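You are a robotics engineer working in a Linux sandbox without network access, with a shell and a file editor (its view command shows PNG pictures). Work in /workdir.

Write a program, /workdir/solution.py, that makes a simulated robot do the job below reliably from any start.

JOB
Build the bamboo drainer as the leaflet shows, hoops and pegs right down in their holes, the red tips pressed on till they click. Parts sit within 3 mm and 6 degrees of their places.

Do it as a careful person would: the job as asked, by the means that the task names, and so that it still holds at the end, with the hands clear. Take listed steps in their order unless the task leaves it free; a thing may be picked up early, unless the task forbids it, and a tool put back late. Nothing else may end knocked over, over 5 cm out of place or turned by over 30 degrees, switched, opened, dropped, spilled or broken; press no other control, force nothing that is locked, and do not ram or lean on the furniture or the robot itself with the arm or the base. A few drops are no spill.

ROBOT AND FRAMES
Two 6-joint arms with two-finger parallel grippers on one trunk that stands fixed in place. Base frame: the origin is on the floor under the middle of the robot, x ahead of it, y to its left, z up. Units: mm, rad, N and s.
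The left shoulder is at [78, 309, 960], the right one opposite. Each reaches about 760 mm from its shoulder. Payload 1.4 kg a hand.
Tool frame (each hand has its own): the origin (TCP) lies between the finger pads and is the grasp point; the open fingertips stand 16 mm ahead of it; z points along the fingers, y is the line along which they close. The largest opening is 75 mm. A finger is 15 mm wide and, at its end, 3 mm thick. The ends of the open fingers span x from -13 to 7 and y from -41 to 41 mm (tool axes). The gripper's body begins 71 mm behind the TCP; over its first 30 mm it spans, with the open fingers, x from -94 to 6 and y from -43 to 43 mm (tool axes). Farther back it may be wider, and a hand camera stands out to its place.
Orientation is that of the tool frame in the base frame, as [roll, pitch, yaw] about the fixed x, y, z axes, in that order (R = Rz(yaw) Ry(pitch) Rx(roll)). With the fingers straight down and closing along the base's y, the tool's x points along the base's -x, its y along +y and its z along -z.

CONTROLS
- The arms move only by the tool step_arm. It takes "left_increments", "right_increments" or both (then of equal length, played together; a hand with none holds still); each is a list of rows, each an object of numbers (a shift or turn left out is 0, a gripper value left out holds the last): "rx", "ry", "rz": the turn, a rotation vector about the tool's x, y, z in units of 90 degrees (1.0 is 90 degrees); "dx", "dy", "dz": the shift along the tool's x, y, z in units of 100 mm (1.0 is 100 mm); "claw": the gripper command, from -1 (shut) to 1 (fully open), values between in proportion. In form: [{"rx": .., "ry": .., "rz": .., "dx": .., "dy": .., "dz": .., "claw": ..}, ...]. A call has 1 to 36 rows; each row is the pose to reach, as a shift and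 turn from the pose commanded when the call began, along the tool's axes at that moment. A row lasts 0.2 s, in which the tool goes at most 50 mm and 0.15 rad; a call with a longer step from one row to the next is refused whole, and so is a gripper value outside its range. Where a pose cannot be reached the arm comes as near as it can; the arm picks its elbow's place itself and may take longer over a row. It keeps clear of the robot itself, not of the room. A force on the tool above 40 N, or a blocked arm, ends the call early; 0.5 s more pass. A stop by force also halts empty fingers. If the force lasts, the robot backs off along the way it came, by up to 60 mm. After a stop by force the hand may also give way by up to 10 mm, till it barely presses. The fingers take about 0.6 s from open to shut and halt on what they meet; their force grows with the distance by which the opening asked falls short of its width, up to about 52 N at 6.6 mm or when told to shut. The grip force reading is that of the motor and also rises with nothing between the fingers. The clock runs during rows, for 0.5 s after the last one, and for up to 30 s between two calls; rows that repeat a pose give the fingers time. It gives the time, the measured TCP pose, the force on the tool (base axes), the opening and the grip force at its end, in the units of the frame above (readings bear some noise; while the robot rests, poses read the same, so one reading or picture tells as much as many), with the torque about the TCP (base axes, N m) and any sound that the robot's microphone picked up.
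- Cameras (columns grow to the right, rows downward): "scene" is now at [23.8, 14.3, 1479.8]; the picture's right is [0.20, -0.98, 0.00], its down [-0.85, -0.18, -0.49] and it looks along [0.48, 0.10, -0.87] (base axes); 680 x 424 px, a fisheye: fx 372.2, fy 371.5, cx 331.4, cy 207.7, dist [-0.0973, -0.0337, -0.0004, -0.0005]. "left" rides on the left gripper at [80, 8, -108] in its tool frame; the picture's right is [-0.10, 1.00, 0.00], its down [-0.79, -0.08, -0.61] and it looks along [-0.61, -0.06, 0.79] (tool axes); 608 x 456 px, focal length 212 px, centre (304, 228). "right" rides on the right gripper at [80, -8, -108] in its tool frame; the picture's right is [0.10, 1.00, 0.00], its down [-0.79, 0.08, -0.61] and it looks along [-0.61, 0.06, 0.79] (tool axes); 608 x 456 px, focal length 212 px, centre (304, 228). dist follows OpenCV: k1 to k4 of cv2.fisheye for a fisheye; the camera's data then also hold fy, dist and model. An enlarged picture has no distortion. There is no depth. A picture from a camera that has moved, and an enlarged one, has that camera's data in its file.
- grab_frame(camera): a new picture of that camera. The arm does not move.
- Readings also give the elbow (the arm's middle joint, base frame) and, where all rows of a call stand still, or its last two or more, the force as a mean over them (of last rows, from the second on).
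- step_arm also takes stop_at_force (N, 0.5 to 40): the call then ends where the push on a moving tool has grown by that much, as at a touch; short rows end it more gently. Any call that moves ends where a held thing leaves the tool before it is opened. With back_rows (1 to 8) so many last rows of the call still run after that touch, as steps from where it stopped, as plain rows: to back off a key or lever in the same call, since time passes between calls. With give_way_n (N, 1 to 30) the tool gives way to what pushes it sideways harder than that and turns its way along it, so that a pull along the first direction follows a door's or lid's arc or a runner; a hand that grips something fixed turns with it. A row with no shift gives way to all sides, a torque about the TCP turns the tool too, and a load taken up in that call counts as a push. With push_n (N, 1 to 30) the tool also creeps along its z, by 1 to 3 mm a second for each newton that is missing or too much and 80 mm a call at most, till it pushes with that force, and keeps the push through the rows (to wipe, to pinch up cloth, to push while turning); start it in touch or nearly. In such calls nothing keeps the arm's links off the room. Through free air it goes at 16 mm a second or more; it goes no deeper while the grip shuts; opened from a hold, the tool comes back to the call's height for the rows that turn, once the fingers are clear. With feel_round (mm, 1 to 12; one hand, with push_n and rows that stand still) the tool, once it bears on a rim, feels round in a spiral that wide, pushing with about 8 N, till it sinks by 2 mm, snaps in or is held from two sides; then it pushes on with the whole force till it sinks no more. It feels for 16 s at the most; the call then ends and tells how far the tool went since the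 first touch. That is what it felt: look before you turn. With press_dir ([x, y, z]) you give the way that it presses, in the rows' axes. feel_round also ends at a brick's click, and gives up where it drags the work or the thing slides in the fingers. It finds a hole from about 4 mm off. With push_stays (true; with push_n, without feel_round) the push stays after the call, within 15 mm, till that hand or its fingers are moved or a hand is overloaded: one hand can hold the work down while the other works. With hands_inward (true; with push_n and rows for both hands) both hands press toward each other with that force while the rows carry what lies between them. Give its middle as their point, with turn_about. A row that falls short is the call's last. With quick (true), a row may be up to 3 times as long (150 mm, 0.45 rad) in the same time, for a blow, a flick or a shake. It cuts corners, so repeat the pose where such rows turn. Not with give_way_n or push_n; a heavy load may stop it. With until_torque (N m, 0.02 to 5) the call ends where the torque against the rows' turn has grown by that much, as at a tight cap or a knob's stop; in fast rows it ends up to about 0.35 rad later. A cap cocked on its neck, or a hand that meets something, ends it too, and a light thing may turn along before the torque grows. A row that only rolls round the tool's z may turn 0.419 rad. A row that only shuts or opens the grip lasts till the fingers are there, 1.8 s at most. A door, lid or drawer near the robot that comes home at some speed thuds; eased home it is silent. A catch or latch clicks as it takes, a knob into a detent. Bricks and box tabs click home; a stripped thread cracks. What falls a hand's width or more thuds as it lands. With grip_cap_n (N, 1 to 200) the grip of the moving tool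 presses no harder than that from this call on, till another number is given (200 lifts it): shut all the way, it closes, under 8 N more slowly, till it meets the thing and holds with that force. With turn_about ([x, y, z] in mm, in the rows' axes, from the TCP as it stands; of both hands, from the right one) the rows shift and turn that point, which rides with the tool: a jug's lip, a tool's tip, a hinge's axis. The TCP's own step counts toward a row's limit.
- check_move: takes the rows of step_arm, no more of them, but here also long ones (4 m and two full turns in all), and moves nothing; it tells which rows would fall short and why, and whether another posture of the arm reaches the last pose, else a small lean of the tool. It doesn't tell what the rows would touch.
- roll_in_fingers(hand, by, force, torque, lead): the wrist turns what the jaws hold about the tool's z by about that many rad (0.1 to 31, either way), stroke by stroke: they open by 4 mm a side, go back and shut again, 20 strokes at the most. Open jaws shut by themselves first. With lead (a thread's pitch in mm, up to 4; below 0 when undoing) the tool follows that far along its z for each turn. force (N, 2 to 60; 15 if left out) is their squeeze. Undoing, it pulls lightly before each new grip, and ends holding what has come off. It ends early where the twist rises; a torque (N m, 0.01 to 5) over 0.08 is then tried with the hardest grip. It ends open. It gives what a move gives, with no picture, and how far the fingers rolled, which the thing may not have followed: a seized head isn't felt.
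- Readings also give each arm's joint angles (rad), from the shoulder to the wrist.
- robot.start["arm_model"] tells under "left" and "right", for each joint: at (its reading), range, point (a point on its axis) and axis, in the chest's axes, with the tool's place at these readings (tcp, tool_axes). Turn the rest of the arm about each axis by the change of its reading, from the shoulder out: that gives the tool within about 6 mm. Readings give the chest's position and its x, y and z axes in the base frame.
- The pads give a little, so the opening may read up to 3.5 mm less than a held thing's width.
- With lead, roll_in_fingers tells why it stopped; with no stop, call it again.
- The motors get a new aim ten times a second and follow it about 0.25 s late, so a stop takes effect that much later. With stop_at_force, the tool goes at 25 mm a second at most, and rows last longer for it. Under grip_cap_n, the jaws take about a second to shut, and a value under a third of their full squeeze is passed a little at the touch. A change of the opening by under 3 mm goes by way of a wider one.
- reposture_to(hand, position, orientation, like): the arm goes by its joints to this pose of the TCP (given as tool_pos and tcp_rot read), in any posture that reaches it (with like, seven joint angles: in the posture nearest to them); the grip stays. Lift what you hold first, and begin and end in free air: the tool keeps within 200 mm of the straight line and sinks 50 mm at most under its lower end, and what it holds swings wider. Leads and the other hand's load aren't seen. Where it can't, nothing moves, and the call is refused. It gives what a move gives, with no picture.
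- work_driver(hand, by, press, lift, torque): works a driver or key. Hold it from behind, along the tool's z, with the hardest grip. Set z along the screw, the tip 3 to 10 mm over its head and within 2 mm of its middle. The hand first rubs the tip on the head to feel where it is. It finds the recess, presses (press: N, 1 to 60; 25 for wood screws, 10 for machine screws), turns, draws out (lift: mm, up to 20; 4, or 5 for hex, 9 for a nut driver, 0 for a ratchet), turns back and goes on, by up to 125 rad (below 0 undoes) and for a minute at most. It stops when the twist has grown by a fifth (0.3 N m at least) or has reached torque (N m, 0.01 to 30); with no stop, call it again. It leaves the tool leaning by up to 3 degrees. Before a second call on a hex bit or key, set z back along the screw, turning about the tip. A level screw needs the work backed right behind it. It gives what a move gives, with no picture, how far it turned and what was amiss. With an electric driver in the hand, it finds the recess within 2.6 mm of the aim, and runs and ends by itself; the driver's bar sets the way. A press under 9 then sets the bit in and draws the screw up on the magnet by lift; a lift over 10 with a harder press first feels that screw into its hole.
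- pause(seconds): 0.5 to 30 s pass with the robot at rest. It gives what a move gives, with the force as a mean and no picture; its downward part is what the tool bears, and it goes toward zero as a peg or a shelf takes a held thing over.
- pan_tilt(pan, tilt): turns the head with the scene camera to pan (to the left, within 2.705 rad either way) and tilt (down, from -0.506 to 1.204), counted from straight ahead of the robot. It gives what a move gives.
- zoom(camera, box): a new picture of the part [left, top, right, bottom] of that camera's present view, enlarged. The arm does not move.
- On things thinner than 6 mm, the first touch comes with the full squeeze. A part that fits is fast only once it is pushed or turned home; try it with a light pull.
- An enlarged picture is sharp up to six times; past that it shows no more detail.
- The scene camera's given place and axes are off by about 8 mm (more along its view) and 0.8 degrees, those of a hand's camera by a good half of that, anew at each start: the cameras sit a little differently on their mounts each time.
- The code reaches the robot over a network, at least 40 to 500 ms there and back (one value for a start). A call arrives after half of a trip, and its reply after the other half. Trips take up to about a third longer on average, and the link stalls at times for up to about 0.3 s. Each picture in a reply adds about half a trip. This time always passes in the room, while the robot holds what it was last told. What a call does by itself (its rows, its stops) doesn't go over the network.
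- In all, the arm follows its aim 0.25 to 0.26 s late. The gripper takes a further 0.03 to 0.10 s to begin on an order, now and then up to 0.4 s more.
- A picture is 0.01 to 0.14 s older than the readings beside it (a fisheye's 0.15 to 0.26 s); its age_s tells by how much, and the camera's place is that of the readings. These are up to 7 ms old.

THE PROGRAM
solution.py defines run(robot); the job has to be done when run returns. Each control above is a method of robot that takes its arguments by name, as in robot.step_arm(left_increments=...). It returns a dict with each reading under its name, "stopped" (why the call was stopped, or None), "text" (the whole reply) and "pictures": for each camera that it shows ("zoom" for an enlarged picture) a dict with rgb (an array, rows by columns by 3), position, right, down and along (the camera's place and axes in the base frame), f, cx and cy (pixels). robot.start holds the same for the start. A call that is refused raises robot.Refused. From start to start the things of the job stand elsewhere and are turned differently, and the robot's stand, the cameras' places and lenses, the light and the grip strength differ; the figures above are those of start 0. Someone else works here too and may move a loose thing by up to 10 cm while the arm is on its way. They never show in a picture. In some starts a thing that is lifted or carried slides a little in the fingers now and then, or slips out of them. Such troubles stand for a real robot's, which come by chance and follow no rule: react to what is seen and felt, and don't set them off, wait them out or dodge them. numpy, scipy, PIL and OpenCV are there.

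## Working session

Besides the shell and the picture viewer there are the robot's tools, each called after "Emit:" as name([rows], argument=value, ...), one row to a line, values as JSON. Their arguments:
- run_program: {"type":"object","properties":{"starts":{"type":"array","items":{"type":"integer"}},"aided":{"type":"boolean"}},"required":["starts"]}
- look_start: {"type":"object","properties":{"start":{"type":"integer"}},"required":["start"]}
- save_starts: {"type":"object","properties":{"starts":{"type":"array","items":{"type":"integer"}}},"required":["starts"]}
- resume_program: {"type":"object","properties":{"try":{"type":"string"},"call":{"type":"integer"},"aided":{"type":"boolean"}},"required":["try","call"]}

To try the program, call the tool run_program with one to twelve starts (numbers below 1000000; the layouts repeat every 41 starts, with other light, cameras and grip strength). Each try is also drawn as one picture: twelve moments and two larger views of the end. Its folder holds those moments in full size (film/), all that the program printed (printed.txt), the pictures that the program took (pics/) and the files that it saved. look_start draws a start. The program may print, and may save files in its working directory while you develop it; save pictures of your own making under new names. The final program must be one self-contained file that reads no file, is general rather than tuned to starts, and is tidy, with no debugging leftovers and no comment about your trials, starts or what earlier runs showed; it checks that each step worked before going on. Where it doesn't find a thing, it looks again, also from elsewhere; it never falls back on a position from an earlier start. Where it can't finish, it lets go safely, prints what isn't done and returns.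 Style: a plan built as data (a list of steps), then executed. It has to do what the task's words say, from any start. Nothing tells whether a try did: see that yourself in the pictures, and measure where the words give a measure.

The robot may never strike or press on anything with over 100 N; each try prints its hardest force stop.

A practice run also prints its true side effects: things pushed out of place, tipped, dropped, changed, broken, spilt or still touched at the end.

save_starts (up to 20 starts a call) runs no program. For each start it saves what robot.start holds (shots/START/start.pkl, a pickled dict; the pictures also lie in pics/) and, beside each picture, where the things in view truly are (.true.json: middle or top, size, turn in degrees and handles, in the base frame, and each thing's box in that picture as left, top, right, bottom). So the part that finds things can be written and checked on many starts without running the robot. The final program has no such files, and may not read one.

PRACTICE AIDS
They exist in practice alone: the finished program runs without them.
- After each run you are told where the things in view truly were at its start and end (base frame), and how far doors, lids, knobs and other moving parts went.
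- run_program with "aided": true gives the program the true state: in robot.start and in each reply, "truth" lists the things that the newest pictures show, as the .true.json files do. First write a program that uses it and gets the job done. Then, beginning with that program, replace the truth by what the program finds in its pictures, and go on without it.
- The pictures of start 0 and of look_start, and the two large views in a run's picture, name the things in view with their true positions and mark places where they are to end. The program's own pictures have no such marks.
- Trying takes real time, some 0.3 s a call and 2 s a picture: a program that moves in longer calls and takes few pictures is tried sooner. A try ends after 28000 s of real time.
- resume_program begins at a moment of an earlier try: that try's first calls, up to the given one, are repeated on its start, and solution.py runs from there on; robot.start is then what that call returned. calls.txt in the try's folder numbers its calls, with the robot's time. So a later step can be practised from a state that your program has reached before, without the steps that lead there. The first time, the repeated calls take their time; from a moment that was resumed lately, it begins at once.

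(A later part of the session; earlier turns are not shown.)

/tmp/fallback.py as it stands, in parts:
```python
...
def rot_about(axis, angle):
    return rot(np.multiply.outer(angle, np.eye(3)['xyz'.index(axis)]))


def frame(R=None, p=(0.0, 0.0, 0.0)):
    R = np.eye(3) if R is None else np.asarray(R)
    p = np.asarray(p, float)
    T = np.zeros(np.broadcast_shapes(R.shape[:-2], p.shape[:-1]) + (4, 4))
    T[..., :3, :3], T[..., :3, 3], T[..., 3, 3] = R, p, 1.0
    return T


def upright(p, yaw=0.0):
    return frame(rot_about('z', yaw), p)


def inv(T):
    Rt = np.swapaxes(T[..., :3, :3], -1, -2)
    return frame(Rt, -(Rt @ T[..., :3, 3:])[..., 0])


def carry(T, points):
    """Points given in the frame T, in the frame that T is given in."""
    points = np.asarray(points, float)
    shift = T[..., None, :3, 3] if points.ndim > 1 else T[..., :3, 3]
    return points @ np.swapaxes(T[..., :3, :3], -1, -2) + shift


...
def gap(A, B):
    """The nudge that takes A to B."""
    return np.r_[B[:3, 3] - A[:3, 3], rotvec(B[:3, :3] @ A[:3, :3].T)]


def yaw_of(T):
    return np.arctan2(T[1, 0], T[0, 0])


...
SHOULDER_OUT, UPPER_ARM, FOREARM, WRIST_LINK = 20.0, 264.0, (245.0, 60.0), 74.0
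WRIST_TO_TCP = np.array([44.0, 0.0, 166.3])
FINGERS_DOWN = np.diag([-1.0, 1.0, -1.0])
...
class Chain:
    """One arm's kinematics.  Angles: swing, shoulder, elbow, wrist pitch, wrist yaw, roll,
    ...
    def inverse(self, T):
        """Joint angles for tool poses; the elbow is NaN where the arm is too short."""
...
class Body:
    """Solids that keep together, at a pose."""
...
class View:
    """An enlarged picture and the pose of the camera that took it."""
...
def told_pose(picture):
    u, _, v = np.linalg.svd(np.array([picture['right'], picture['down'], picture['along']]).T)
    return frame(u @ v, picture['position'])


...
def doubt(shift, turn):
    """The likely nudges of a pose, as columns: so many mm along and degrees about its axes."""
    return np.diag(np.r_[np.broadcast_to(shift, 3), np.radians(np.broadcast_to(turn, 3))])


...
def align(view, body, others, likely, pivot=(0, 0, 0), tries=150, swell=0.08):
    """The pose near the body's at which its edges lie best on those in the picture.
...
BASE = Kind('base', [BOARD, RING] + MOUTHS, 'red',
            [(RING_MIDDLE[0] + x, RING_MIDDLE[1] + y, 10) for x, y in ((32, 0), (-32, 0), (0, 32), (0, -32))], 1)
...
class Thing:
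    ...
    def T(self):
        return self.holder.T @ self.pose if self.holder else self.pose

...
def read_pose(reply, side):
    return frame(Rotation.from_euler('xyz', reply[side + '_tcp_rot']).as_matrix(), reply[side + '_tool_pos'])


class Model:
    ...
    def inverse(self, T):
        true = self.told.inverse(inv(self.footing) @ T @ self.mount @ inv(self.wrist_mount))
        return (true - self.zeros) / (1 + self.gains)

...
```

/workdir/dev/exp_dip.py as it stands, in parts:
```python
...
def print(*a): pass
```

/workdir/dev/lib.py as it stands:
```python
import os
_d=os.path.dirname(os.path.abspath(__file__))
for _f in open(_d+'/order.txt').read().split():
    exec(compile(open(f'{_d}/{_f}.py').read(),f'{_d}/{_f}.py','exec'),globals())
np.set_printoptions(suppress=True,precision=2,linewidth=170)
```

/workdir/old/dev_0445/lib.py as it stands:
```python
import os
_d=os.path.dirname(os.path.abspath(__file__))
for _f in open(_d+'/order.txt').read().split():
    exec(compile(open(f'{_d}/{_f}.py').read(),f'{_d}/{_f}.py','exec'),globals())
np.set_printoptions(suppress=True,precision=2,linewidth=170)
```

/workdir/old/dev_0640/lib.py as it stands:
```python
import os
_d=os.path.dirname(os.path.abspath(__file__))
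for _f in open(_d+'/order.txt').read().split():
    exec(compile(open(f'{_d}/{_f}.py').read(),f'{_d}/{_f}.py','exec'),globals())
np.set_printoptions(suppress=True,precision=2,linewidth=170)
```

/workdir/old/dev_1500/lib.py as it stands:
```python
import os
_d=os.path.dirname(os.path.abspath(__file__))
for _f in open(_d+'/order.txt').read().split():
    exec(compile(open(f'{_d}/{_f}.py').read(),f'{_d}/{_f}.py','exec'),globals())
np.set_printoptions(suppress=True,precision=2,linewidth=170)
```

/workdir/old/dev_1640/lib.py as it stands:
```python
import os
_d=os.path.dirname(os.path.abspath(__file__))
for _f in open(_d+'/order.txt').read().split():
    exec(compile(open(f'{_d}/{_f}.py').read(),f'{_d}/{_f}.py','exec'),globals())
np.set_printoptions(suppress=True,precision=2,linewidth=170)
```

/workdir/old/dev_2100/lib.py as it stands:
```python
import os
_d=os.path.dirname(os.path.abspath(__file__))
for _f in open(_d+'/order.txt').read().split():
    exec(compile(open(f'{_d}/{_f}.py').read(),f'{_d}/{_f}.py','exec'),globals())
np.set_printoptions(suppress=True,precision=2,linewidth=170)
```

View /tmp/o.png

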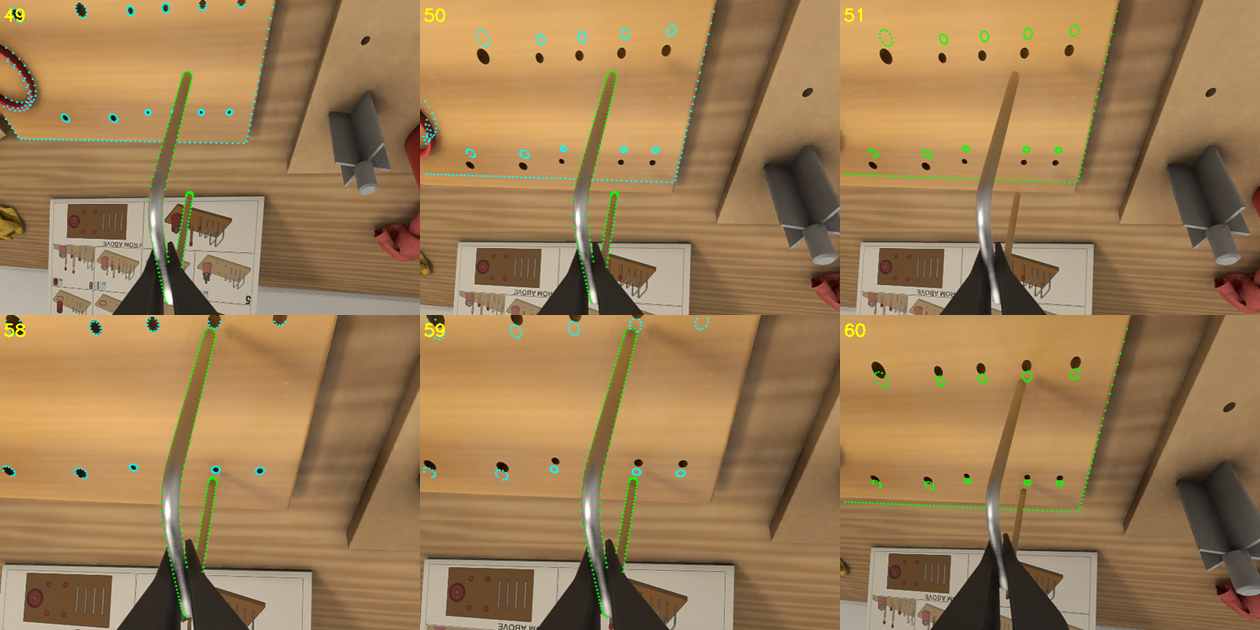

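```bash
cd /workdir; cat > dev/jump.py <<'EOF'
import sys; sys.path.insert(0,'dev')
from lib import *; from logs import Log
L=Log('runs/'+sys.argv[1]); start=L.log[0][2]; side='left'
ch=Chain(start['arm_model'][side],np.array(start['chest position']))
fits=[x for x in L.notes if x[1]=='fit' and x[2] is not None]
B=[x for x in fits if len(x[3])>350 and L.log[L.meta[x[2]][0]][1].get('camera')=='scene'][0][5]; B=upright(B[:3,3],yaw_of(B))
lo,hi=int(sys.argv[2]),int(sys.argv[3])
for n,(i,c,p) in sorted(L.meta.items()):
    if not lo<=i<=hi or L.log[i][1].get('camera')!=side: continue
    r=next(L.log[j][2] for j in range(i,0,-1) if side+'_joint angles' in L.log[j][2])
    q=ch.inverse(read_pose(r,side)); J=np.array(r[side+'_joint angles'])[[0,1,3,4,5,6]]
    sg=np.sign(start['arm_model'][side]['axis'][0][2]); qj=(J-np.array([0,0,1,1,1,0])*np.pi/2)*[sg,1,1,1,-sg,sg]
    vt=[x[7] for x in fits if x[2]==n]
    told=told_pose(p); s=''
    if vt:
        view=View(L.pic(n),vt[0]); f=align(view,Body(BASE.solids,B),[],doubt(8,1.0),(-80,0,0),tries=1500)
        if f.support>0.55 and f.count>60:
            true=B@inv(f.T)@vt[0]; P=inv(true)@frame(None,carry(B,[-106,0,0]))
            s='sup %.2f model-true %s %s told-true %s'%(f.support,gap(true@P,vt[0]@P)[:3].round(1),np.degrees(gap(true,vt[0])[3:]).round(1),gap(true@P,told@P)[:3].round(0))
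    print(i,'q',np.degrees(q[1:4]).round(1),'j-q',np.degrees(qj-q)[1:4].round(1),s)
EOF
python3 dev/jump.py 040_start31 86 260
```

```text
87 q [ 26.8  -4.7 -48.4] j-q [ 0.  -0.1  0.1] sup 0.88 model-true [-1.6 -1.1 -0.1] [-0.1  0.7 -0.7] told-true [27. -6. 24.]
89 q [ 27.7   1.4 -57.4] j-q [-0.   0.1 -0.1] sup 0.88 model-true [-1.4 -1.  -1.1] [-0.1  0.7 -0.6] told-true [23. -5. 23.]
97 q [ 31.5 -34.9 -24.1] j-q [ 0.1 -0.1 -0. ] sup 0.92 model-true [-0.8  0.3  0.1] [-0.   0.4 -0.3] told-true [41. -9. 24.]
99 q [ 44.2 -51.9 -26. ] j-q [-0.   0.1 -0.1] sup 0.89 model-true [-0.7 -2.1 -0.2] [ 0.3  0.9 -0.2] told-true [ 41. -26.  24.]
101 q [ 52.9 -53.  -29.3] j-q [ 0.1 -0.2  0.2] sup 0.85 model-true [ 9.  -5.4  7.5] [-0.1  0.  -0.3] told-true [ 37. -23.  19.]
102 q [ 52.9 -53.  -29.3] j-q [ 0.1 -0.2  0.2] sup 0.85 model-true [ 8.9 -5.3  7.6] [-0.1  0.1 -0.3] told-true [ 37. -23.  19.]
109 q [ 43.4 -51.6 -27. ] j-q [ 0.  -0.2  0. ] sup 0.90 model-true [ 3.6 -4.1  3.3] [-0.1  0.4 -0.4] told-true [ 41. -26.  24.]
111 q [ 55.3 -54.9 -28.3] j-q [-0.1  0.2 -0.2] sup 0.85 model-true [ 8.8 -5.4  4.9] [ 0.1  0.6 -0.3] told-true [ 38. -23.  20.]
113 q [ 55.8 -50.1 -34. ] j-q [ 0.2 -0.5  0.3] sup 0.82 model-true [ 7.5 -5.3  6.2] [-0.2  0.3 -0.3] told-true [ 33. -20.  18.]
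116 q [ 56.  -48.2 -35.7] j-q [ 0.1 -0.1  0.1] sup 0.81 model-true [ 6.5 -3.9  4.4] [-0.2  0.6 -0.4] told-true [ 31. -19.  17.]
133 q [ 53.7 -43.3 -39. ] j-q [ 0.1 -0.   0. ] sup 0.83 model-true [ 2.4 -1.7  0.1] [-0.2  1.3 -0.4] told-true [ 29. -17.  15.]
134 q [ 53.7 -43.3 -39. ] j-q [ 0.1 -0.   0. ] sup 0.84 model-true [ 2.1 -1.9 -0.1] [ 0.1  0.8 -0.1] told-true [ 29. -18.  15.]
138 q [ 31.9 -35.  -24.5] j-q [ 0.1 -0.1  0.1] sup 0.93 model-true [-0.6 -2.   0.5] [-0.2  0.4 -0.5] told-true [ 40. -12.  24.]
140 q [ 30.3  -9.1 -47.7] j-q [ 0.   0.1 -0. ] sup 0.88 model-true [ 0.3  1.4 -0.1] [-0.1  0.6 -0.4] told-true [28. -4. 22.]
142 q [ 30.5  -3.2 -54.5] j-q [-0.  0.  0.] sup 0.90 model-true [ 0.4  1.2 -0.1] [-0.2  0.6 -0.3] told-true [25. -2. 22.]
148 q [ 30.6  -1.7 -56.5] j-q [-0. -0.  0.] sup 0.91 model-true [-0.2  1.4 -0.7] [-0.1  0.6 -0.3] told-true [23. -3. 22.]
161 q [ 32.4   2.1 -62. ] j-q [-0.  0.  0.] sup 0.90 model-true [-0.   0.4 -0.5] [-0.2  0.7 -0.4] told-true [19. -2. 22.]
165 q [ 28.2   1.7 -59. ] j-q [ 0.1 -0.2  0.1] sup 0.91 model-true [0.5 1.7 0.9] [-0.2  0.5 -0.2] told-true [24. -1. 25.]
174 q [ 28.4   1.6 -58.4] j-q [ 0.1 -0.2  0.1] sup 0.91 model-true [0.1 1.9 1. ] [-0.2  0.5 -0.3] told-true [23. -1. 25.]
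186 q [ 28.4   1.2 -57.3] j-q [ 0.  -0.1  0. ] sup 0.91 model-true [-0.1  2.   0.7] [-0.1  0.6 -0.3] told-true [24. -1. 25.]
193 q [ 32.7 -14.5 -38.6] j-q [ 0.1 -0.1  0. ] sup 0.88 model-true [-1.7 -1.3 -0.2] [-0.3  0.8 -0.7] told-true [29. -3. 21.]
195 q [ 33.7  -6.1 -49.5] j-q [ 0.1 -0.2  0.1] sup 0.87 model-true [-0.8 -0.4 -1.1] [-0.1  0.5 -0.6] told-true [24. -1. 20.]
202 q [ 37.4 -43.1 -16.6] j-q [-0.  -0.  -0.1] sup 0.89 model-true [-0.2 -0.3  1.2] [ 0.   0.3 -0.3] told-true [43. -5. 23.]
204 q [ 46.4 -55.3 -23.9] j-q [ 0.1 -0.1  0.1] sup 0.89 model-true [ 4.3 -4.1  2.9] [ 0.2  0.6 -0.3] told-true [ 48. -25.  29.]
206 q [ 55.7 -54.8 -28.1] j-q [ 0.1 -0.1  0. ] sup 0.85 model-true [ 9.4 -5.4  5.3] [ 0.2  0.4 -0.4] told-true [ 39. -20.  20.]
208 q [ 59.1 -54.8 -30.8] j-q [-0.1  0.2 -0.2] sup 0.85 model-true [ 9.8 -5.6  2.8] [ 0.   0.8 -0.3] told-true [ 38. -19.  18.]
210 q [ 60.9 -54.2 -32. ] j-q [ 0.  -0.1  0.1] sup 0.86 model-true [11.6 -6.1  2.9] [-0.1  0.4 -0.4] told-true [ 37. -18.  16.]
231 q [ 45.8 -53.2 -25.8] j-q [ 0.2 -0.3  0.2] sup 0.89 model-true [ 4.9 -4.7  4.1] [ 0.   0.3 -0.3] told-true [ 42. -23.  24.]
233 q [ 55.3 -54.1 -27.7] j-q [0.  0.1 0. ] sup 0.84 model-true [ 9.  -5.4  4.9] [ 0.1  0.2 -0.3] told-true [ 38. -20.  20.]
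235 q [ 57.9 -52.  -31.9] j-q [ 0.1 -0.2  0.2] sup 0.87 model-true [ 8.7 -5.9  3. ] [-0.2  0.3 -0.3] told-true [ 35. -19.  16.]
237 q [ 59.2 -51.  -33.7] j-q [-0.2  0.1 -0.1] sup 0.88 model-true [ 8.2 -5.4  2.2] [-0.1  0.4 -0.3] told-true [ 33. -17.  15.]
254 q [ 58.5 -43.6 -39.7] j-q [ 0.  -0.2  0.1] sup 0.85 model-true [ 5.6 -3.1  0.4] [ 0.   0.2 -0.2] told-true [ 27. -14.  12.]
258 q [ 54.7 -42.8 -38.8] j-q [ 0. -0.  0.] sup 0.88 model-true [ 5.5 -1.1  2.4] [-0.2  0.2 -0.1] told-true [ 30. -12.  15.]
```

```bash
cd /workdir; cat > dev/jump2.py <<'EOF'
import sys; sys.path.insert(0,'dev')
from lib import *; from logs import Log
L=Log('runs/'+sys.argv[1]); start=L.log[0][2]; side='left'
ch=Chain(start['arm_model'][side],np.array(start['chest position']))
mount=inv(read_pose(start,side))@told_pose(start['pictures'][side])
fits=[x for x in L.notes if x[1]=='fit' and x[2] is not None]
B=[x for x in fits if len(x[3])>350 and L.log[L.meta[x[2]][0]][1].get('camera')=='scene'][0][5]; B=upright(B[:3,3],yaw_of(B))
b=next(y for y in start['truth'] if y['name']=='drainer base'); BT=upright(np.array(b['centre'])+[0,0,7],np.radians(b['yaw']))
def ext(T):
    R=T[:3,:3]; w=T[:3,3]-R@WRIST_TO_TCP-ch.root; sw=np.arctan2(w[1],w[0]); M=rot_about('z',-sw)@R@FINGERS_DOWN; p=np.arctan2(M[0,2],M[2,2])
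    o=np.hypot(w[0],w[1])+WRIST_LINK*np.sin(p)-SHOULDER_OUT; r=w[2]+WRIST_LINK*np.cos(p); return np.hypot(o,r),np.degrees(np.arctan2(r,o)),np.degrees(p)
lo,hi=int(sys.argv[2]),int(sys.argv[3]); rows=[]
for n,(i,c,p) in sorted(L.meta.items()):
    if not lo<=i<=hi or L.log[i][1].get('camera')!=side: continue
    r=next(L.log[j][2] for j in range(i,0,-1) if side+'_joint angles' in L.log[j][2])
    q=ch.inverse(read_pose(r,side)); vt=[x[7] for x in fits if x[2]==n]
    if not vt: continue
    view=View(L.pic(n),vt[0]); f=align(view,Body(BASE.solids,B),[],doubt(8,1.0),(-80,0,0),tries=1000)
    if f.support>0.7 and f.count>60:
        t=np.array(ext(BT@inv(f.T)@vt[0]@inv(mount))); m=np.array(ext(BT@inv(B)@vt[0]@inv(mount))); rd=np.array(ext(read_pose(r,side)))
        rows.append((rd[0],i,np.degrees(q[1:4]).round(0),rd.round(1),(t-rd).round(1),(m-rd).round(1)))
for x in sorted(rows,key=lambda x:x[0]): print(x[1],'q',x[2],'read',x[3],'true-read',x[4],'model-read',x[5])
EOF
python3 dev/jump2.py 040_start31 86 260 | awk 'NR>8' | cut -c1-130
```

```text
195 q [ 34.  -6. -50.] read [422.6  22.2 -21.9] true-read [15.1 -1.8  5.8] model-read [19.1 -2.1  6.5]
140 q [ 30.  -9. -48.] read [430.1  27.  -26.4] true-read [13.  -2.1  6. ] model-read [18.1 -2.3  6.8]
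193 q [ 33. -15. -39.] read [443.2  27.3 -20.5] true-read [11.  -1.8  5.4] model-read [16.7 -2.1  6.4]
97 q [ 32. -35. -24.] read [483.1  38.3 -27.5] true-read [ 9.2 -2.2  6.2] model-read [12.4 -2.3  6.7]
138 q [ 32. -35. -24.] read [483.1  38.  -27.6] true-read [ 8.8 -2.1  6.2] model-read [12.5 -2.3  6.7]
258 q [ 55. -43. -39.] read [494.4  19.  -26.9] true-read [12.8 -1.9  6.7] model-read [19.9 -1.9  7. ]
202 q [ 37. -43. -17.] read [494.8  36.4 -22.3] true-read [ 8.2 -2.1  5.9] model-read [12.  -2.1  6.3]
133 q [ 54. -43. -39.] read [495.   20.2 -28.6] true-read [ 9.6 -1.7  5.9] model-read [19.6 -1.9  7. ]
134 q [ 54. -43. -39.] read [495.   20.2 -28.6] true-read [12.4 -1.7  6.3] model-read [19.6 -1.9  7. ]
254 q [ 58. -44. -40.] read [495.5  15.6 -24.8] true-read [13.6 -1.6  6.8] model-read [20.9 -1.7  7. ]
116 q [ 56. -48. -36.] read [500.9  20.3 -27.9] true-read [ 7.5 -2.   6.5] model-read [19.3 -1.9  7. ]
113 q [ 56. -50. -34.] read [502.9  21.5 -28.3] true-read [ 7.  -2.2  6.8] model-read [18.8 -2.   7. ]
237 q [ 59. -51. -34.] read [503.8  18.5 -25.5] true-read [ 7.8 -1.7  6.6] model-read [19.7 -1.8  7. ]
109 q [ 43. -52. -27.] read [504.4  34.6 -35.2] true-read [ 5.2 -2.3  6.6] model-read [13.9 -2.4  7. ]
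99 q [ 44. -52. -26.] read [504.6  33.9 -33.7] true-read [ 6.4 -2.   6. ] model-read [14.1 -2.4  7. ]
235 q [ 58. -52. -32.] read [504.7  20.3 -26.1] true-read [ 6.9 -1.8  6.7] model-read [19.  -1.9  7. ]
101 q [ 53. -53. -29.] read [505.7  25.8 -29.4] true-read [ 4.4 -2.4  7. ] model-read [17.1 -2.1  7. ]
102 q [ 53. -53. -29.] read [505.7  25.8 -29.4] true-read [ 4.  -2.4  6.9] model-read [17.1 -2.1  7. ]
231 q [ 46. -53. -26.] read [505.9  32.9 -33.2] true-read [ 4.8 -2.2  6.7] model-read [14.4 -2.3  6.9]
233 q [ 55. -54. -28.] read [506.7  23.9 -26.6] true-read [ 4.6 -2.   6.7] model-read [17.6 -2.   6.9]
210 q [ 61. -54. -32.] read [506.7  18.4 -25.3] true-read [ 4.1 -1.6  6.6] model-read [19.5 -1.8  7. ]
206 q [ 56. -55. -28.] read [507.2  23.8 -27.1] true-read [ 2.8 -2.   6.5] model-read [17.7 -2.   6.9]
208 q [ 59. -55. -31.] read [507.2  20.4 -26.4] true-read [ 2.8 -1.6  6.2] model-read [18.9 -1.9  7. ]
111 q [ 55. -55. -28.] read [507.4  24.3 -28. ] true-read [ 2.5 -2.   6.4] model-read [17.5 -2.   7. ]
204 q [ 46. -55. -24.] read [507.6  33.4 -32.8] true-read [ 2.8 -2.   6.3] model-read [14.1 -2.3  6.9]
```

```bash
cd /workdir; md5sum solution.py old/solution_2230.py; ls dev; wc -l dev/*.py | tail -40; ls runs | tail -20
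```

```text
155e6ef29a8c3157229e9d8b226efe86  solution.py
155e6ef29a8c3157229e9d8b226efe86  old/solution_2230.py
arm.py
audit.py
build.sh
bundle.py
bundle2.py
bundle3.py
bycall.py
cal1.py
cal10.py
cal2.py
cal3.py
cal4.py
cal5.py
cal6.py
cal7.py
cal8.py
cal9.py
calib.py
core.py
crop1.py
dbg.py
depth1.py
depth2.py
diff1.py
divoff.py
drops.py
dry.py
ed.py
err.py
exp_cal.py
exp_close.py
exp_dip.py
exp_drop.py
exp_drop2.py
exp_feel.py
exp_grip.py
exp_hoops.py
exp_micro.py
exp_rep.py
exp_spiral.py
exp_survey.py
fails.py
fake.py
feas.py
final.py
fing.py
fov.py
fric.py
fric2.py
geo1.py
geo2.py
geo3.py
geo4.py
geo5.py
geo6.py
geo7.py
gripgrid.py
hand.py
head.py
held.py
held2.py
inseat.py
job.py
jump.py
jump2.py
kin0.py
lag.py
lean.py
lean2.py
lib.py
logs.py
micro.py
micro2.py
mini.py
mont.py
obs1.pkl
order.txt
ov.py
parts.py
planner.py
play.py
plot.py
rad.py
rec.py
refind.py
refind2.py
sags.py
seen.py
settles.py
shown.py
shown2.py
shown3.py
skills.py
slide1.py
slide2.py
slide3.py
solids.py
stiff.py
stiff2.py
sum.py
survey.py
sv.py
swing1.py
synth.py
t1.py
t2.py
t5.py
t6.py
tiles.py
tilthist.py
tiltlog.py
tilts.py
tr.sh
tries.py
unused.py
ups.py
v1.py
v2.py
v3.py
v4.py
vision.py
why.py
why2.py
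    30 dev/rec.py
    57 dev/refind.py
    16 dev/refind2.py
    17 dev/sags.py
    23 dev/seen.py
    11 dev/settles.py
    23 dev/shown.py
    13 dev/shown2.py
    21 dev/shown3.py
   373 dev/skills.py
    20 dev/slide1.py
    11 dev/slide2.py
    16 dev/slide3.py
   204 dev/solids.py
    28 dev/stiff.py
    17 dev/stiff2.py
    15 dev/sum.py
   397 dev/survey.py
    14 dev/sv.py
    16 dev/swing1.py
    56 dev/synth.py
     8 dev/t1.py
     4 dev/t2.py
    16 dev/t5.py
    12 dev/t6.py
     7 dev/tiles.py
    15 dev/tilthist.py
     9 dev/tiltlog.py
    17 dev/tilts.py
     9 dev/tries.py
    21 dev/unused.py
    20 dev/ups.py
    11 dev/v1.py
    16 dev/v2.py
    15 dev/v3.py
    14 dev/v4.py
   189 dev/vision.py
    18 dev/why.py
    31 dev/why2.py
  4357 total
038_start256
038_start257
038_start259
038_start261
038_start262
038_start264
039_start29
039_start30
039_start31
039_start32
039_start33
039_start34
039_start35
039_start36
039_start37
039_start38
039_start39
039_start40
040_start31
040_start38
```

```bash
cd /workdir; cat dev/build.sh; cat dev/skills.py
```

```text
#!/bin/bash
cd /workdir; for f in $(cat dev/order.txt) "$@"; do cat dev/$f.py; done > solution.py; python3 -c "import runpy; runpy.run_path('solution.py')"


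# ---------------------------------------------------------------- handling a part

HOVER, FIRST_DIP = 7.0, 4.0    # how far over its mouth a part is aimed, and how far it is first let down into it
GIVE = 1.0, 2.5                # how much lower than it is a part reads when it rests on something, and when pressed
LAST_STRETCH = 7.0             # only this near its seat, or this deep in its place, is a part pushed hard
ASIDES = (0, 0, 1.5, -1.5, 0, 1.5j, -1.5j, 3.0, -3.0, 0)    # along the line of sight and across it
SLIDES = (0.0, 5.0, 10.0, 15.0, 20.0, 25.0)                 # how far a part may have slid down in the fingers
HELD_FAST, HELD_LOOSELY = doubt((0.2, 0.1, 0.2), (0.1, 0.2, 0.1)), doubt((3, 0.5, 3), (1.5, 6, 2))
LEAST_SUPPORT = 0.5
LOOSE = 2.5                                   # the play of a part between fingers that only steady it
RIGHT_DOWN, UPRIGHT = 3.0, np.radians(0.8)    # how high a part may look in its seat, and how far it may lean


class Track:
    """The pose of some solids as the hand's camera makes it out, and the nudges that are still likely."""

    def __init__(self, solids, T, spread, pivot, swell=0.08):
        self.solids, self.T, self.spread, self.pivot, self.swell = solids, T, spread, pivot, swell

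    def fit(self, view, others, drift, carrier=np.eye(4)):
        likely = joined(self.spread, own_axes(self.T, drift))
        return align(view, Body(self.solids, carrier @ self.T), others, likely, self.pivot, swell=self.swell)

    def accept(self, fit, carrier=np.eye(4)):
        self.T, self.spread = inv(carrier) @ fit.T, fit.spread


class Handler:
    """Takes one part with one arm, at the tool's pose grasp, and brings it to another place."""

    def __init__(self, arm, bench, part, grasp):
        self.arm, self.bench, self.part, self.kind = arm, bench, part, part.kind
        self.origin, self.grasp, self.held = part.place, grasp, None
        self.niches = [part.place] if part.holder else []
        arm.sounds = []

    # -- looking

    def watch(self, thing, spot):
        """Begins to follow a thing with the hand's camera; spot is the point that matters."""
        likely = doubt((4, 4, 2), (0.5, 0.5, 1.5) if stands(thing.T) else 3.0)
        self.track = Track(thing.whole(), thing.T, own_axes(thing.T, likely), carry(inv(thing.T), spot))
        self.thing, self.included, self.anchor = thing, [thing] + thing.contents, thing.T
        self.looked_from, self.bias = self.arm.tool, np.zeros(3)

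    def narrow_to(self, place):
        """Goes on with just what the part goes into: another part, or else the base's ring and empty holes."""
        host = next(iter(self.thing.parts_at(place.pose)), None)
        if host:
            spot = carry(inv(host.T) @ self.anchor, self.track.pivot)
            self.track = Track(host.kind.solids, self.as_seen(host.T), doubt((1.5, 1.5, 1.0), (0.7, 0.7, 0.1)), spot)
            self.thing, self.anchor = host, host.T
        elif place.pose[2, 3] > CUP_FLOOR / 2:
            raise Trouble(f'the part that takes the {self.kind.name} is not in its place')
        else:
            feet = np.vstack([[0, 0, 0]] + [carry(part.pose, part.kind.feet) for part in self.thing.contents])
            self.track.solids = [RING] + [mouth for mouth in MOUTHS
                                          if np.linalg.norm((feet - mouth.middle)[:, :2], axis=1).min() > 5]
        self.included = [self.thing]

    def as_seen(self, T):
        """A pose of the bench, where the hand's camera has it."""
        return self.track.T @ inv(self.anchor) @ T

    def surroundings(self, but=()):
        return [body.at(self.as_seen(body.T)) for body in self.bench.bodies(but)] + self.arm.in_the_way()

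    def carried(self):
        return [Body(self.kind.solids, self.arm.tool @ self.held.T)] if self.held else []

    def picture(self, reach):
        points = [carry(self.track.T, around([self.track.pivot], reach))]
        return self.arm.view(np.vstack(points + [body.balls()[:, :3] for body in self.carried()]), 10.0)

    def look(self, reach, needed=True, at_held=True):
        """Takes a picture of the held part and so far round the spot, and brings both up to date."""
        view = self.picture(reach)
        if self.held and at_held:
            self.look_at_held(view)
        moved = np.linalg.norm(gap(self.looked_from, self.arm.tool) * [1, 1, 1, 200, 200, 200])
        drift = doubt(0.6 + min(0.02 * moved, 1.5), 0.1 + min(0.002 * moved, 0.3))
        fit = self.track.fit(view, self.surroundings(self.included) + self.carried(), drift)
        if fit.support >= LEAST_SUPPORT:
            self.track.accept(fit)
            self.looked_from = self.arm.tool
        elif needed or fit.count >= 60 and not self.sees_whole():
            raise Trouble(f'the hand does not see the {self.thing.kind.name} where it was')
        return view

    def sees_whole(self):
        """Whether a wide picture shows what is watched, with all that stands on it, where it was."""
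        whole = self.thing.holder or self.thing
        others = self.surroundings([whole] + whole.contents) + self.carried()
        return align(self.picture(150.0), Body(whole.whole(), self.as_seen(whole.T)), others,
                     doubt(1.5, 0.3)).support >= LEAST_SUPPORT

    def look_at_held(self, view=None):
        """Brings the held part's pose up to date.  That it has slid is believed of a close picture only."""
        points = self.carried()[0].balls()[:, :3]
        close = view or self.arm.view(np.vstack([points, points - SLIDES[-2] * UP]), 12.0)
        tool, others = self.arm.tool, self.surroundings()
        fit = self.held.fit(close, others, HELD_FAST, tool)
        if fit.count < 12:
            return
        sink, swing = 2.5 * tool[2, :3], np.radians(self.kind.swing) * self.held.T[:3, 1]
        slip = np.column_stack([np.r_[sink, 0, 0, 0], np.r_[0, 0, 0, swing]])
        rivals = [(self.held.fit(close, others, joined(drift, slip), shifted(tool, -slide * UP)), odds + 0.003 * slide)
                  for drift, odds in ((HELD_FAST, 0.06), (HELD_LOOSELY, 0.15)) for slide in SLIDES]
        rival, odds = max(rivals, key=lambda pair: pair[0].support - pair[1])
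        if rival.support - odds > fit.support or fit.support < LEAST_SUPPORT:
            if view:
                return self.look_at_held()
            fit = rival
        if fit.support < LEAST_SUPPORT:
            raise Trouble(f'the hand does not see the {self.kind.name} between its fingers')
        self.held.accept(fit, tool)

    def seen_in_place(self, view, seat):
        """The part's pose on the bench, taking it that its lower end is in line with its seat; or None."""
        fit = align(view, Body(self.kind.solids, self.as_seen(seat)), self.surroundings([self.part]),
                    doubt((0.3, 0.3, 3.0), (1.5, 1.5, 2.0)), self.kind.travel / 2 * UP, swell=0.3)
        return self.anchor @ inv(self.track.T) @ fit.T if fit.support >= LEAST_SUPPORT and fit.count >= 20 else None

    # -- taking

    def grips_it(self):
        return -4.0 < self.arm.opening - self.kind.width < 2.0

    def approach(self, site):
        """Brings the open hand to the part, looking at it on the way."""
        arm, kind, part, tool = self.arm, self.kind, self.part, self.grasp
        way, reach = site.empty_way(tool), kind.height / 2 + (50 if part.holder else 15)
        arm.travel(arm.reach(way[-1]), site.ceiling - 5, opening=opening_for(kind))
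        self.watch(part.holder or part, part.middle)
        self.look(reach, needed=False)
        rise = way[-1, 2, 3] - way[3, 2, 3]
        for height in (rise / 2, 0.0) if rise > 60 else (0.0,):
            way = site.empty_way(self.as_seen(tool))[:2:-1]
            arm.go(way[(way[:, 2, 3] > way[-1, 2, 3] + height - 1) & (way[:, 2, 3] < arm.tool[2, 3] + 6)])
            self.look(reach)

    def reach_in(self, tool):
        """The open hand lines up where it stands back from that pose, and goes to it along its fingers."""
        self.arm.settle(backed(tool), self.kind.in_fingers * UP, np.array([2.0, 2.0, 2.5, 0.03, 0.03, 0.03]))
        self.arm.go(backed(tool, np.linspace(BACK_OFF, 0.0, 4)[1:]), 10.0)

    def take(self):
        arm, kind, part, tool = self.arm, self.kind, self.part, self.grasp
        site, grip_point = self.bench.site(arm, part, part.place), kind.in_fingers * UP
        try:
            self.approach(site)
        except Trouble:
            found = None if part.holder else self.bench.search(part, [part.middle[:2]], 130.0, arm)
            if found is not None:
                part.put(found)
            raise
        self.reach_in(self.as_seen(tool))
        lies_low = lowest(site.fingers[1], tool, site.ground) < 2.0
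        arm.settle(shifted(self.as_seen(tool), -2.0 * lies_low * UP), grip_point,
                   np.array([1.2, 1.2, 1.5, 0.02, 0.02, 0.02]), 3 if lies_low else 5)
        arm.set_opening(0.0, grip_cap_n=kind.squeeze)
        if not self.grips_it():
            raise Trouble(f'the fingers closed to {arm.opening:.0f} mm on the {kind.name}')
        held, meant = inv(arm.tool) @ self.as_seen(part.T), inv(tool) @ part.T
        pivot = carry(inv(meant), grip_point)
        self.held = Track(kind.solids, shifted(meant, (carry(held, pivot) - grip_point) * [1, 0, 1]),
                          own_axes(meant, doubt((1.5, 0.8, 1.5), (1.0, 1.5, 1.0))), pivot, swell=0.3)
        self.way_out = site.loaded_way(self.as_seen(tool))
        self.bench.lift(part)
        arm.go(self.way_out[1:4], 6.0)
        arm.go(self.way_out[3:])
        self.look_at_held()

    # -- delivering

    def deliver(self, place):
        arm, board = self.arm, place.holder or self.bench.base
        site = self.bench.site(arm, self.part, place, LEAST_CARE)
        tool = cheapest_placing(site, inv(self.held.T))
        if tool is None:
            raise Trouble(f'the {self.kind.name} cannot be brought to its place as it is held')
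        seat, way = tool @ self.held.T, site.loaded_way(tool)
        arm.travel(arm.reach(way[-1]), site.ceiling - 5, self.load())
        self.watch(board, seat[:3, 3] + site.depth * UP)
        if place.holder:
            self.fit_in(site, seat, Place(inv(board.T) @ seat, board))
        else:
            self.set_down(way)
            self.release(Place(seat, None))

    def set_down(self, way):
        """Goes down this way, which leads up, till the part rests."""
        self.arm.go(way[:0:-1])
        self.arm.settle(shifted(way[0], -2.0 * UP), self.held.T[:3, 3], np.array([2, 2, 1.5, 0.03, 0.03, 0.03]), 3)

    def fit_in(self, site, seat, place):
        arm, kind = self.arm, self.kind
        self.look(90.0, needed=False)
        for height in kind.travel + np.array([45.0, 18.0]):
            way = site.loaded_way(self.goal(seat, 0.0))[::-1]
            rise, now = (way @ self.held.T)[:, 2, 3] - self.as_seen(seat)[2, 3], self.offset(seat)[2]
            if now > height + 12:
                arm.go(way[(rise > height - 6) & (rise < now + 6)])
                self.look(70.0, needed=False)
        if place.holder is self.bench.base:
            self.narrow_to(place)
        self.niches.append(place)
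        arm.sounds = []
        for aside in ASIDES:
            resting, pressed = self.enter(seat, aside), self.press(seat)
            if self.is_in(seat, pressed):
                return self.let_go(seat, place)
            self.learn_from_edge(seat, resting, pressed)
            rise = np.linspace(0, kind.travel + HOVER + 3 - self.offset(seat)[2], 6)[1:]
            arm.go(shifted(arm.tool, np.outer(rise, UP)), 6.0)
        raise Trouble(f'the {kind.name} does not go into its place')

    def load(self):
        return placed(self.kind.solids, self.held.T) if self.held else []

    def goal(self, seat, height):
        """The tool's pose at which the held part is so far over its seat."""
        return shifted(self.as_seen(seat), self.bias + height * UP) @ inv(self.held.T)

    def offset(self, seat):
        """The nudge from the seat to the held part."""
        return gap(shifted(self.as_seen(seat), self.bias), self.arm.tool @ self.held.T)

    def enter(self, seat, aside):
        """Aims the part's lower end at the mouth of its place, or so far aside, and feels for the way in.
        Gives how high over its seat it ends."""
        arm, kind, foot = self.arm, self.kind, self.held.T[:3, 3]
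        tolerance = np.array([0.8, 0.8, 2.0, 0.015, 0.015, 0.01 if len(kind.feet) > 1 else 0.04])
        for _ in range(4):
            arm.settle(self.goal(seat, kind.travel + HOVER), foot, tolerance)
            self.look(30.0, needed=False)
            if (np.abs(self.offset(seat) / tolerance)[[0, 1, 3, 4, 5]] < 2.5).all():
                break
        aside = aside * (unit(self.sight(seat)[:2]) @ [1, 1j])
        seat = shifted(seat, [aside.real, aside.imag, 0.0])
        arm.settle(self.goal(seat, kind.travel + 3.0), foot, tolerance, 4)
        arm.spiral(self.goal(seat, kind.travel - FIRST_DIP), foot, kind.feel, 3.0)
        return self.offset(seat)[2]

    def sight(self, seat):
        return unit(seat[:3, 3] + self.kind.travel * UP - self.arm.model.camera(self.arm.q)[:3, 3])

    def learn_from_edge(self, seat, *heights):
        """Pictures leave doubt along the line of sight.  The height at which a part stays on the edge settles it."""
        (resting, pressed), sight = np.add(heights, GIVE) - self.kind.travel, self.sight(seat)
        height = min(resting, max(pressed, 0.0))
        if -4.5 < height < 15.0:
            self.bias = self.bias + sight * sight[2] / (sight[2] ** 2 + 0.15) * height

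    def clicked(self):
        at_seat = self.kind is TIP and self.niches
        return bool(at_seat) and any('snap' in sound or 'click' in sound for sound in self.arm.sounds)

    def press(self, seat):
        """Lets the part down, pushing harder where it sticks, and eases off again; gives how far it had left to go."""
        arm, foot, (least, most) = self.arm, self.held.T[:3, 3], self.kind.push
        lag, force, left = arm.aim - arm.q, 0.0, self.offset(seat)[2]
        stretch = NUB_LENGTH + 1.0 if self.kind is TIP else max(LAST_STRETCH, self.kind.travel - LAST_STRETCH)
        for _ in range(40):
            if self.clicked() or left < -ASTRAY or np.linalg.norm(self.offset(seat)[:2]) > ASTRAY:
                break
            try:
                arm.bear(arm.reach(self.goal(seat, left - max(3.0, left / 3))), lag, foot, force)
            except Trouble:
                if not self.grips_it():
                    raise
                break
            before, left = left, self.offset(seat)[2]
            lag = lag + 0.4 * (arm.reach(self.goal(seat, left)) - arm.q)
            if before - left < 1.0:
                if force >= (least if left < 1.0 else most if left < stretch else 3.0):
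                    break
                force += 3.0
        arm.bear(arm.reach(self.goal(seat, self.offset(seat)[2])), arm.sag + arm.drag(arm.q) / 2, foot, 0.0)
        return left

    def is_in(self, seat, left):
        """Whether the part is so deep in its place that it can be let go."""
        if not (self.clicked() if self.kind is TIP else left < LAST_STRETCH):
            return False
        self.arm.settle(self.goal(seat, self.offset(seat)[2] - 1.0), self.kind.in_fingers * UP,
                        np.array([1.0, 1.0, 3.0, 0.03, 0.03, 0.03]), 3)
        if self.kind is TIP:
            return True
        found = self.seen_in_place(self.look(30.0, needed=False, at_held=False), seat)
        height = self.offset(seat)[2] if found is None else found[2, 3] - seat[2, 3]
        return height < min(0.4 * self.kind.travel, LAST_STRETCH)

    def set_upright(self, tool):
        """A hoop has play in its holes.  The fingers go back to where it should stand, and steady it there."""
        arm, tool = self.arm, self.as_seen(tool)
        arm.go(backed(tool, np.array([1.5, 1.0]) * BACK_OFF), 10.0)    # a run-up takes up the joints' friction
        self.reach_in(tool)
        arm.settle(tool, self.kind.in_fingers * UP, np.array([0.7, 0.7, 2.5, 0.03, 0.03, 0.03]))
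        self.back_off()

    def let_go(self, seat, place):
        """Leaves the part in its seat and makes sure that it stays there; of a tip, its click has told that."""
        arm, part, board, tool = self.arm, self.part, place.holder, seat @ inv(self.held.T)
        self.release(place)
        if part.is_fitted:
            return
        self.track.pivot, reach = carry(inv(self.anchor), part.middle), self.kind.height / 2 + 15
        found, across = self.seen_in_place(self.look(reach, needed=False), seat), seat[:3, 0]
        for counter in (0.0, 0.8, 0.8, 0.8) if len(self.kind.feet) > 1 else ():
            if found is not None and abs(found[:3, 2] @ across) > UPRIGHT:
                tool = shifted(tool, -counter * np.sign(found[:3, 2] @ across) * across)
                self.set_upright(tool)
                found = self.seen_in_place(self.look(reach, needed=False), seat)
        if found is None or found[2, 3] > seat[2, 3] + RIGHT_DOWN - 0.5:
            arm.rise(part.middle[2] + self.kind.height / 2 + 2 * HEADROOM)
            self.watch(board, part.middle)
            found = self.seen_in_place(self.look(90.0, needed=False), seat)
        part.is_fitted = found is None or found[2, 3] < seat[2, 3] + RIGHT_DOWN
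        if found is None:
            self.bench.lose(part, part.middle, self.niches)
            raise Trouble(f'the hand does not see the {self.kind.name} in its place')
        if not part.is_fitted:
            part.put(inv(board.T) @ found, board)
            raise Trouble(f'the {self.kind.name} has not stayed right down')

    # -- leaving off

    def back_off(self):
        """Lets the part come to rest between loose fingers, then opens them and draws back."""
        self.arm.set_opening(self.kind.width + LOOSE)
        self.arm.set_opening(opening_for(self.kind))
        self.arm.go(backed(self.arm.tool, np.linspace(10.0, BACK_OFF, 3)), 10.0)

    def release(self, place):
        self.held = self.bench.lifted = None
        self.part.put(*place)
        self.part.is_fitted = self.clicked()
        self.back_off()

    def retreat(self):
        """Takes the hand up and out of the scene camera's way, with the part if it still has it."""
        arm = self.arm
        if self.held and self.clicked():
            self.release(self.niches[-1])
        if self.held and not self.grips_it():
            self.held = None
            self.bench.lose(self.part, arm.tool[:3, 3], self.niches)
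        if not self.held and arm.opening < self.kind.width + FINGER_ROOM:
            arm.set_opening(opening_for(self.kind))
            if lowest(fingers(arm.opening), arm.tool) < self.bench.ceiling() - HEADROOM:
                arm.go(backed(arm.tool, [BACK_OFF]), 10.0)
        arm.park(self.bench.ceiling(), self.load())

    def put_back(self):
        """Returns the part to where it was taken: by sight, or failing that, the way it came."""
        try:
            self.deliver(self.origin)
        except Trouble:
            self.retreat()
        if self.held:
            self.arm.travel(self.arm.reach(self.way_out[-1]), self.bench.ceiling(), self.load())
            self.set_down(self.way_out)
            self.release(Place(None, None))
            self.bench.lose(self.part, self.way_out[0, :3, 3], self.niches)

    def leave_off(self):
        self.retreat()
        if self.held:
            self.put_back()
            self.retreat()
```

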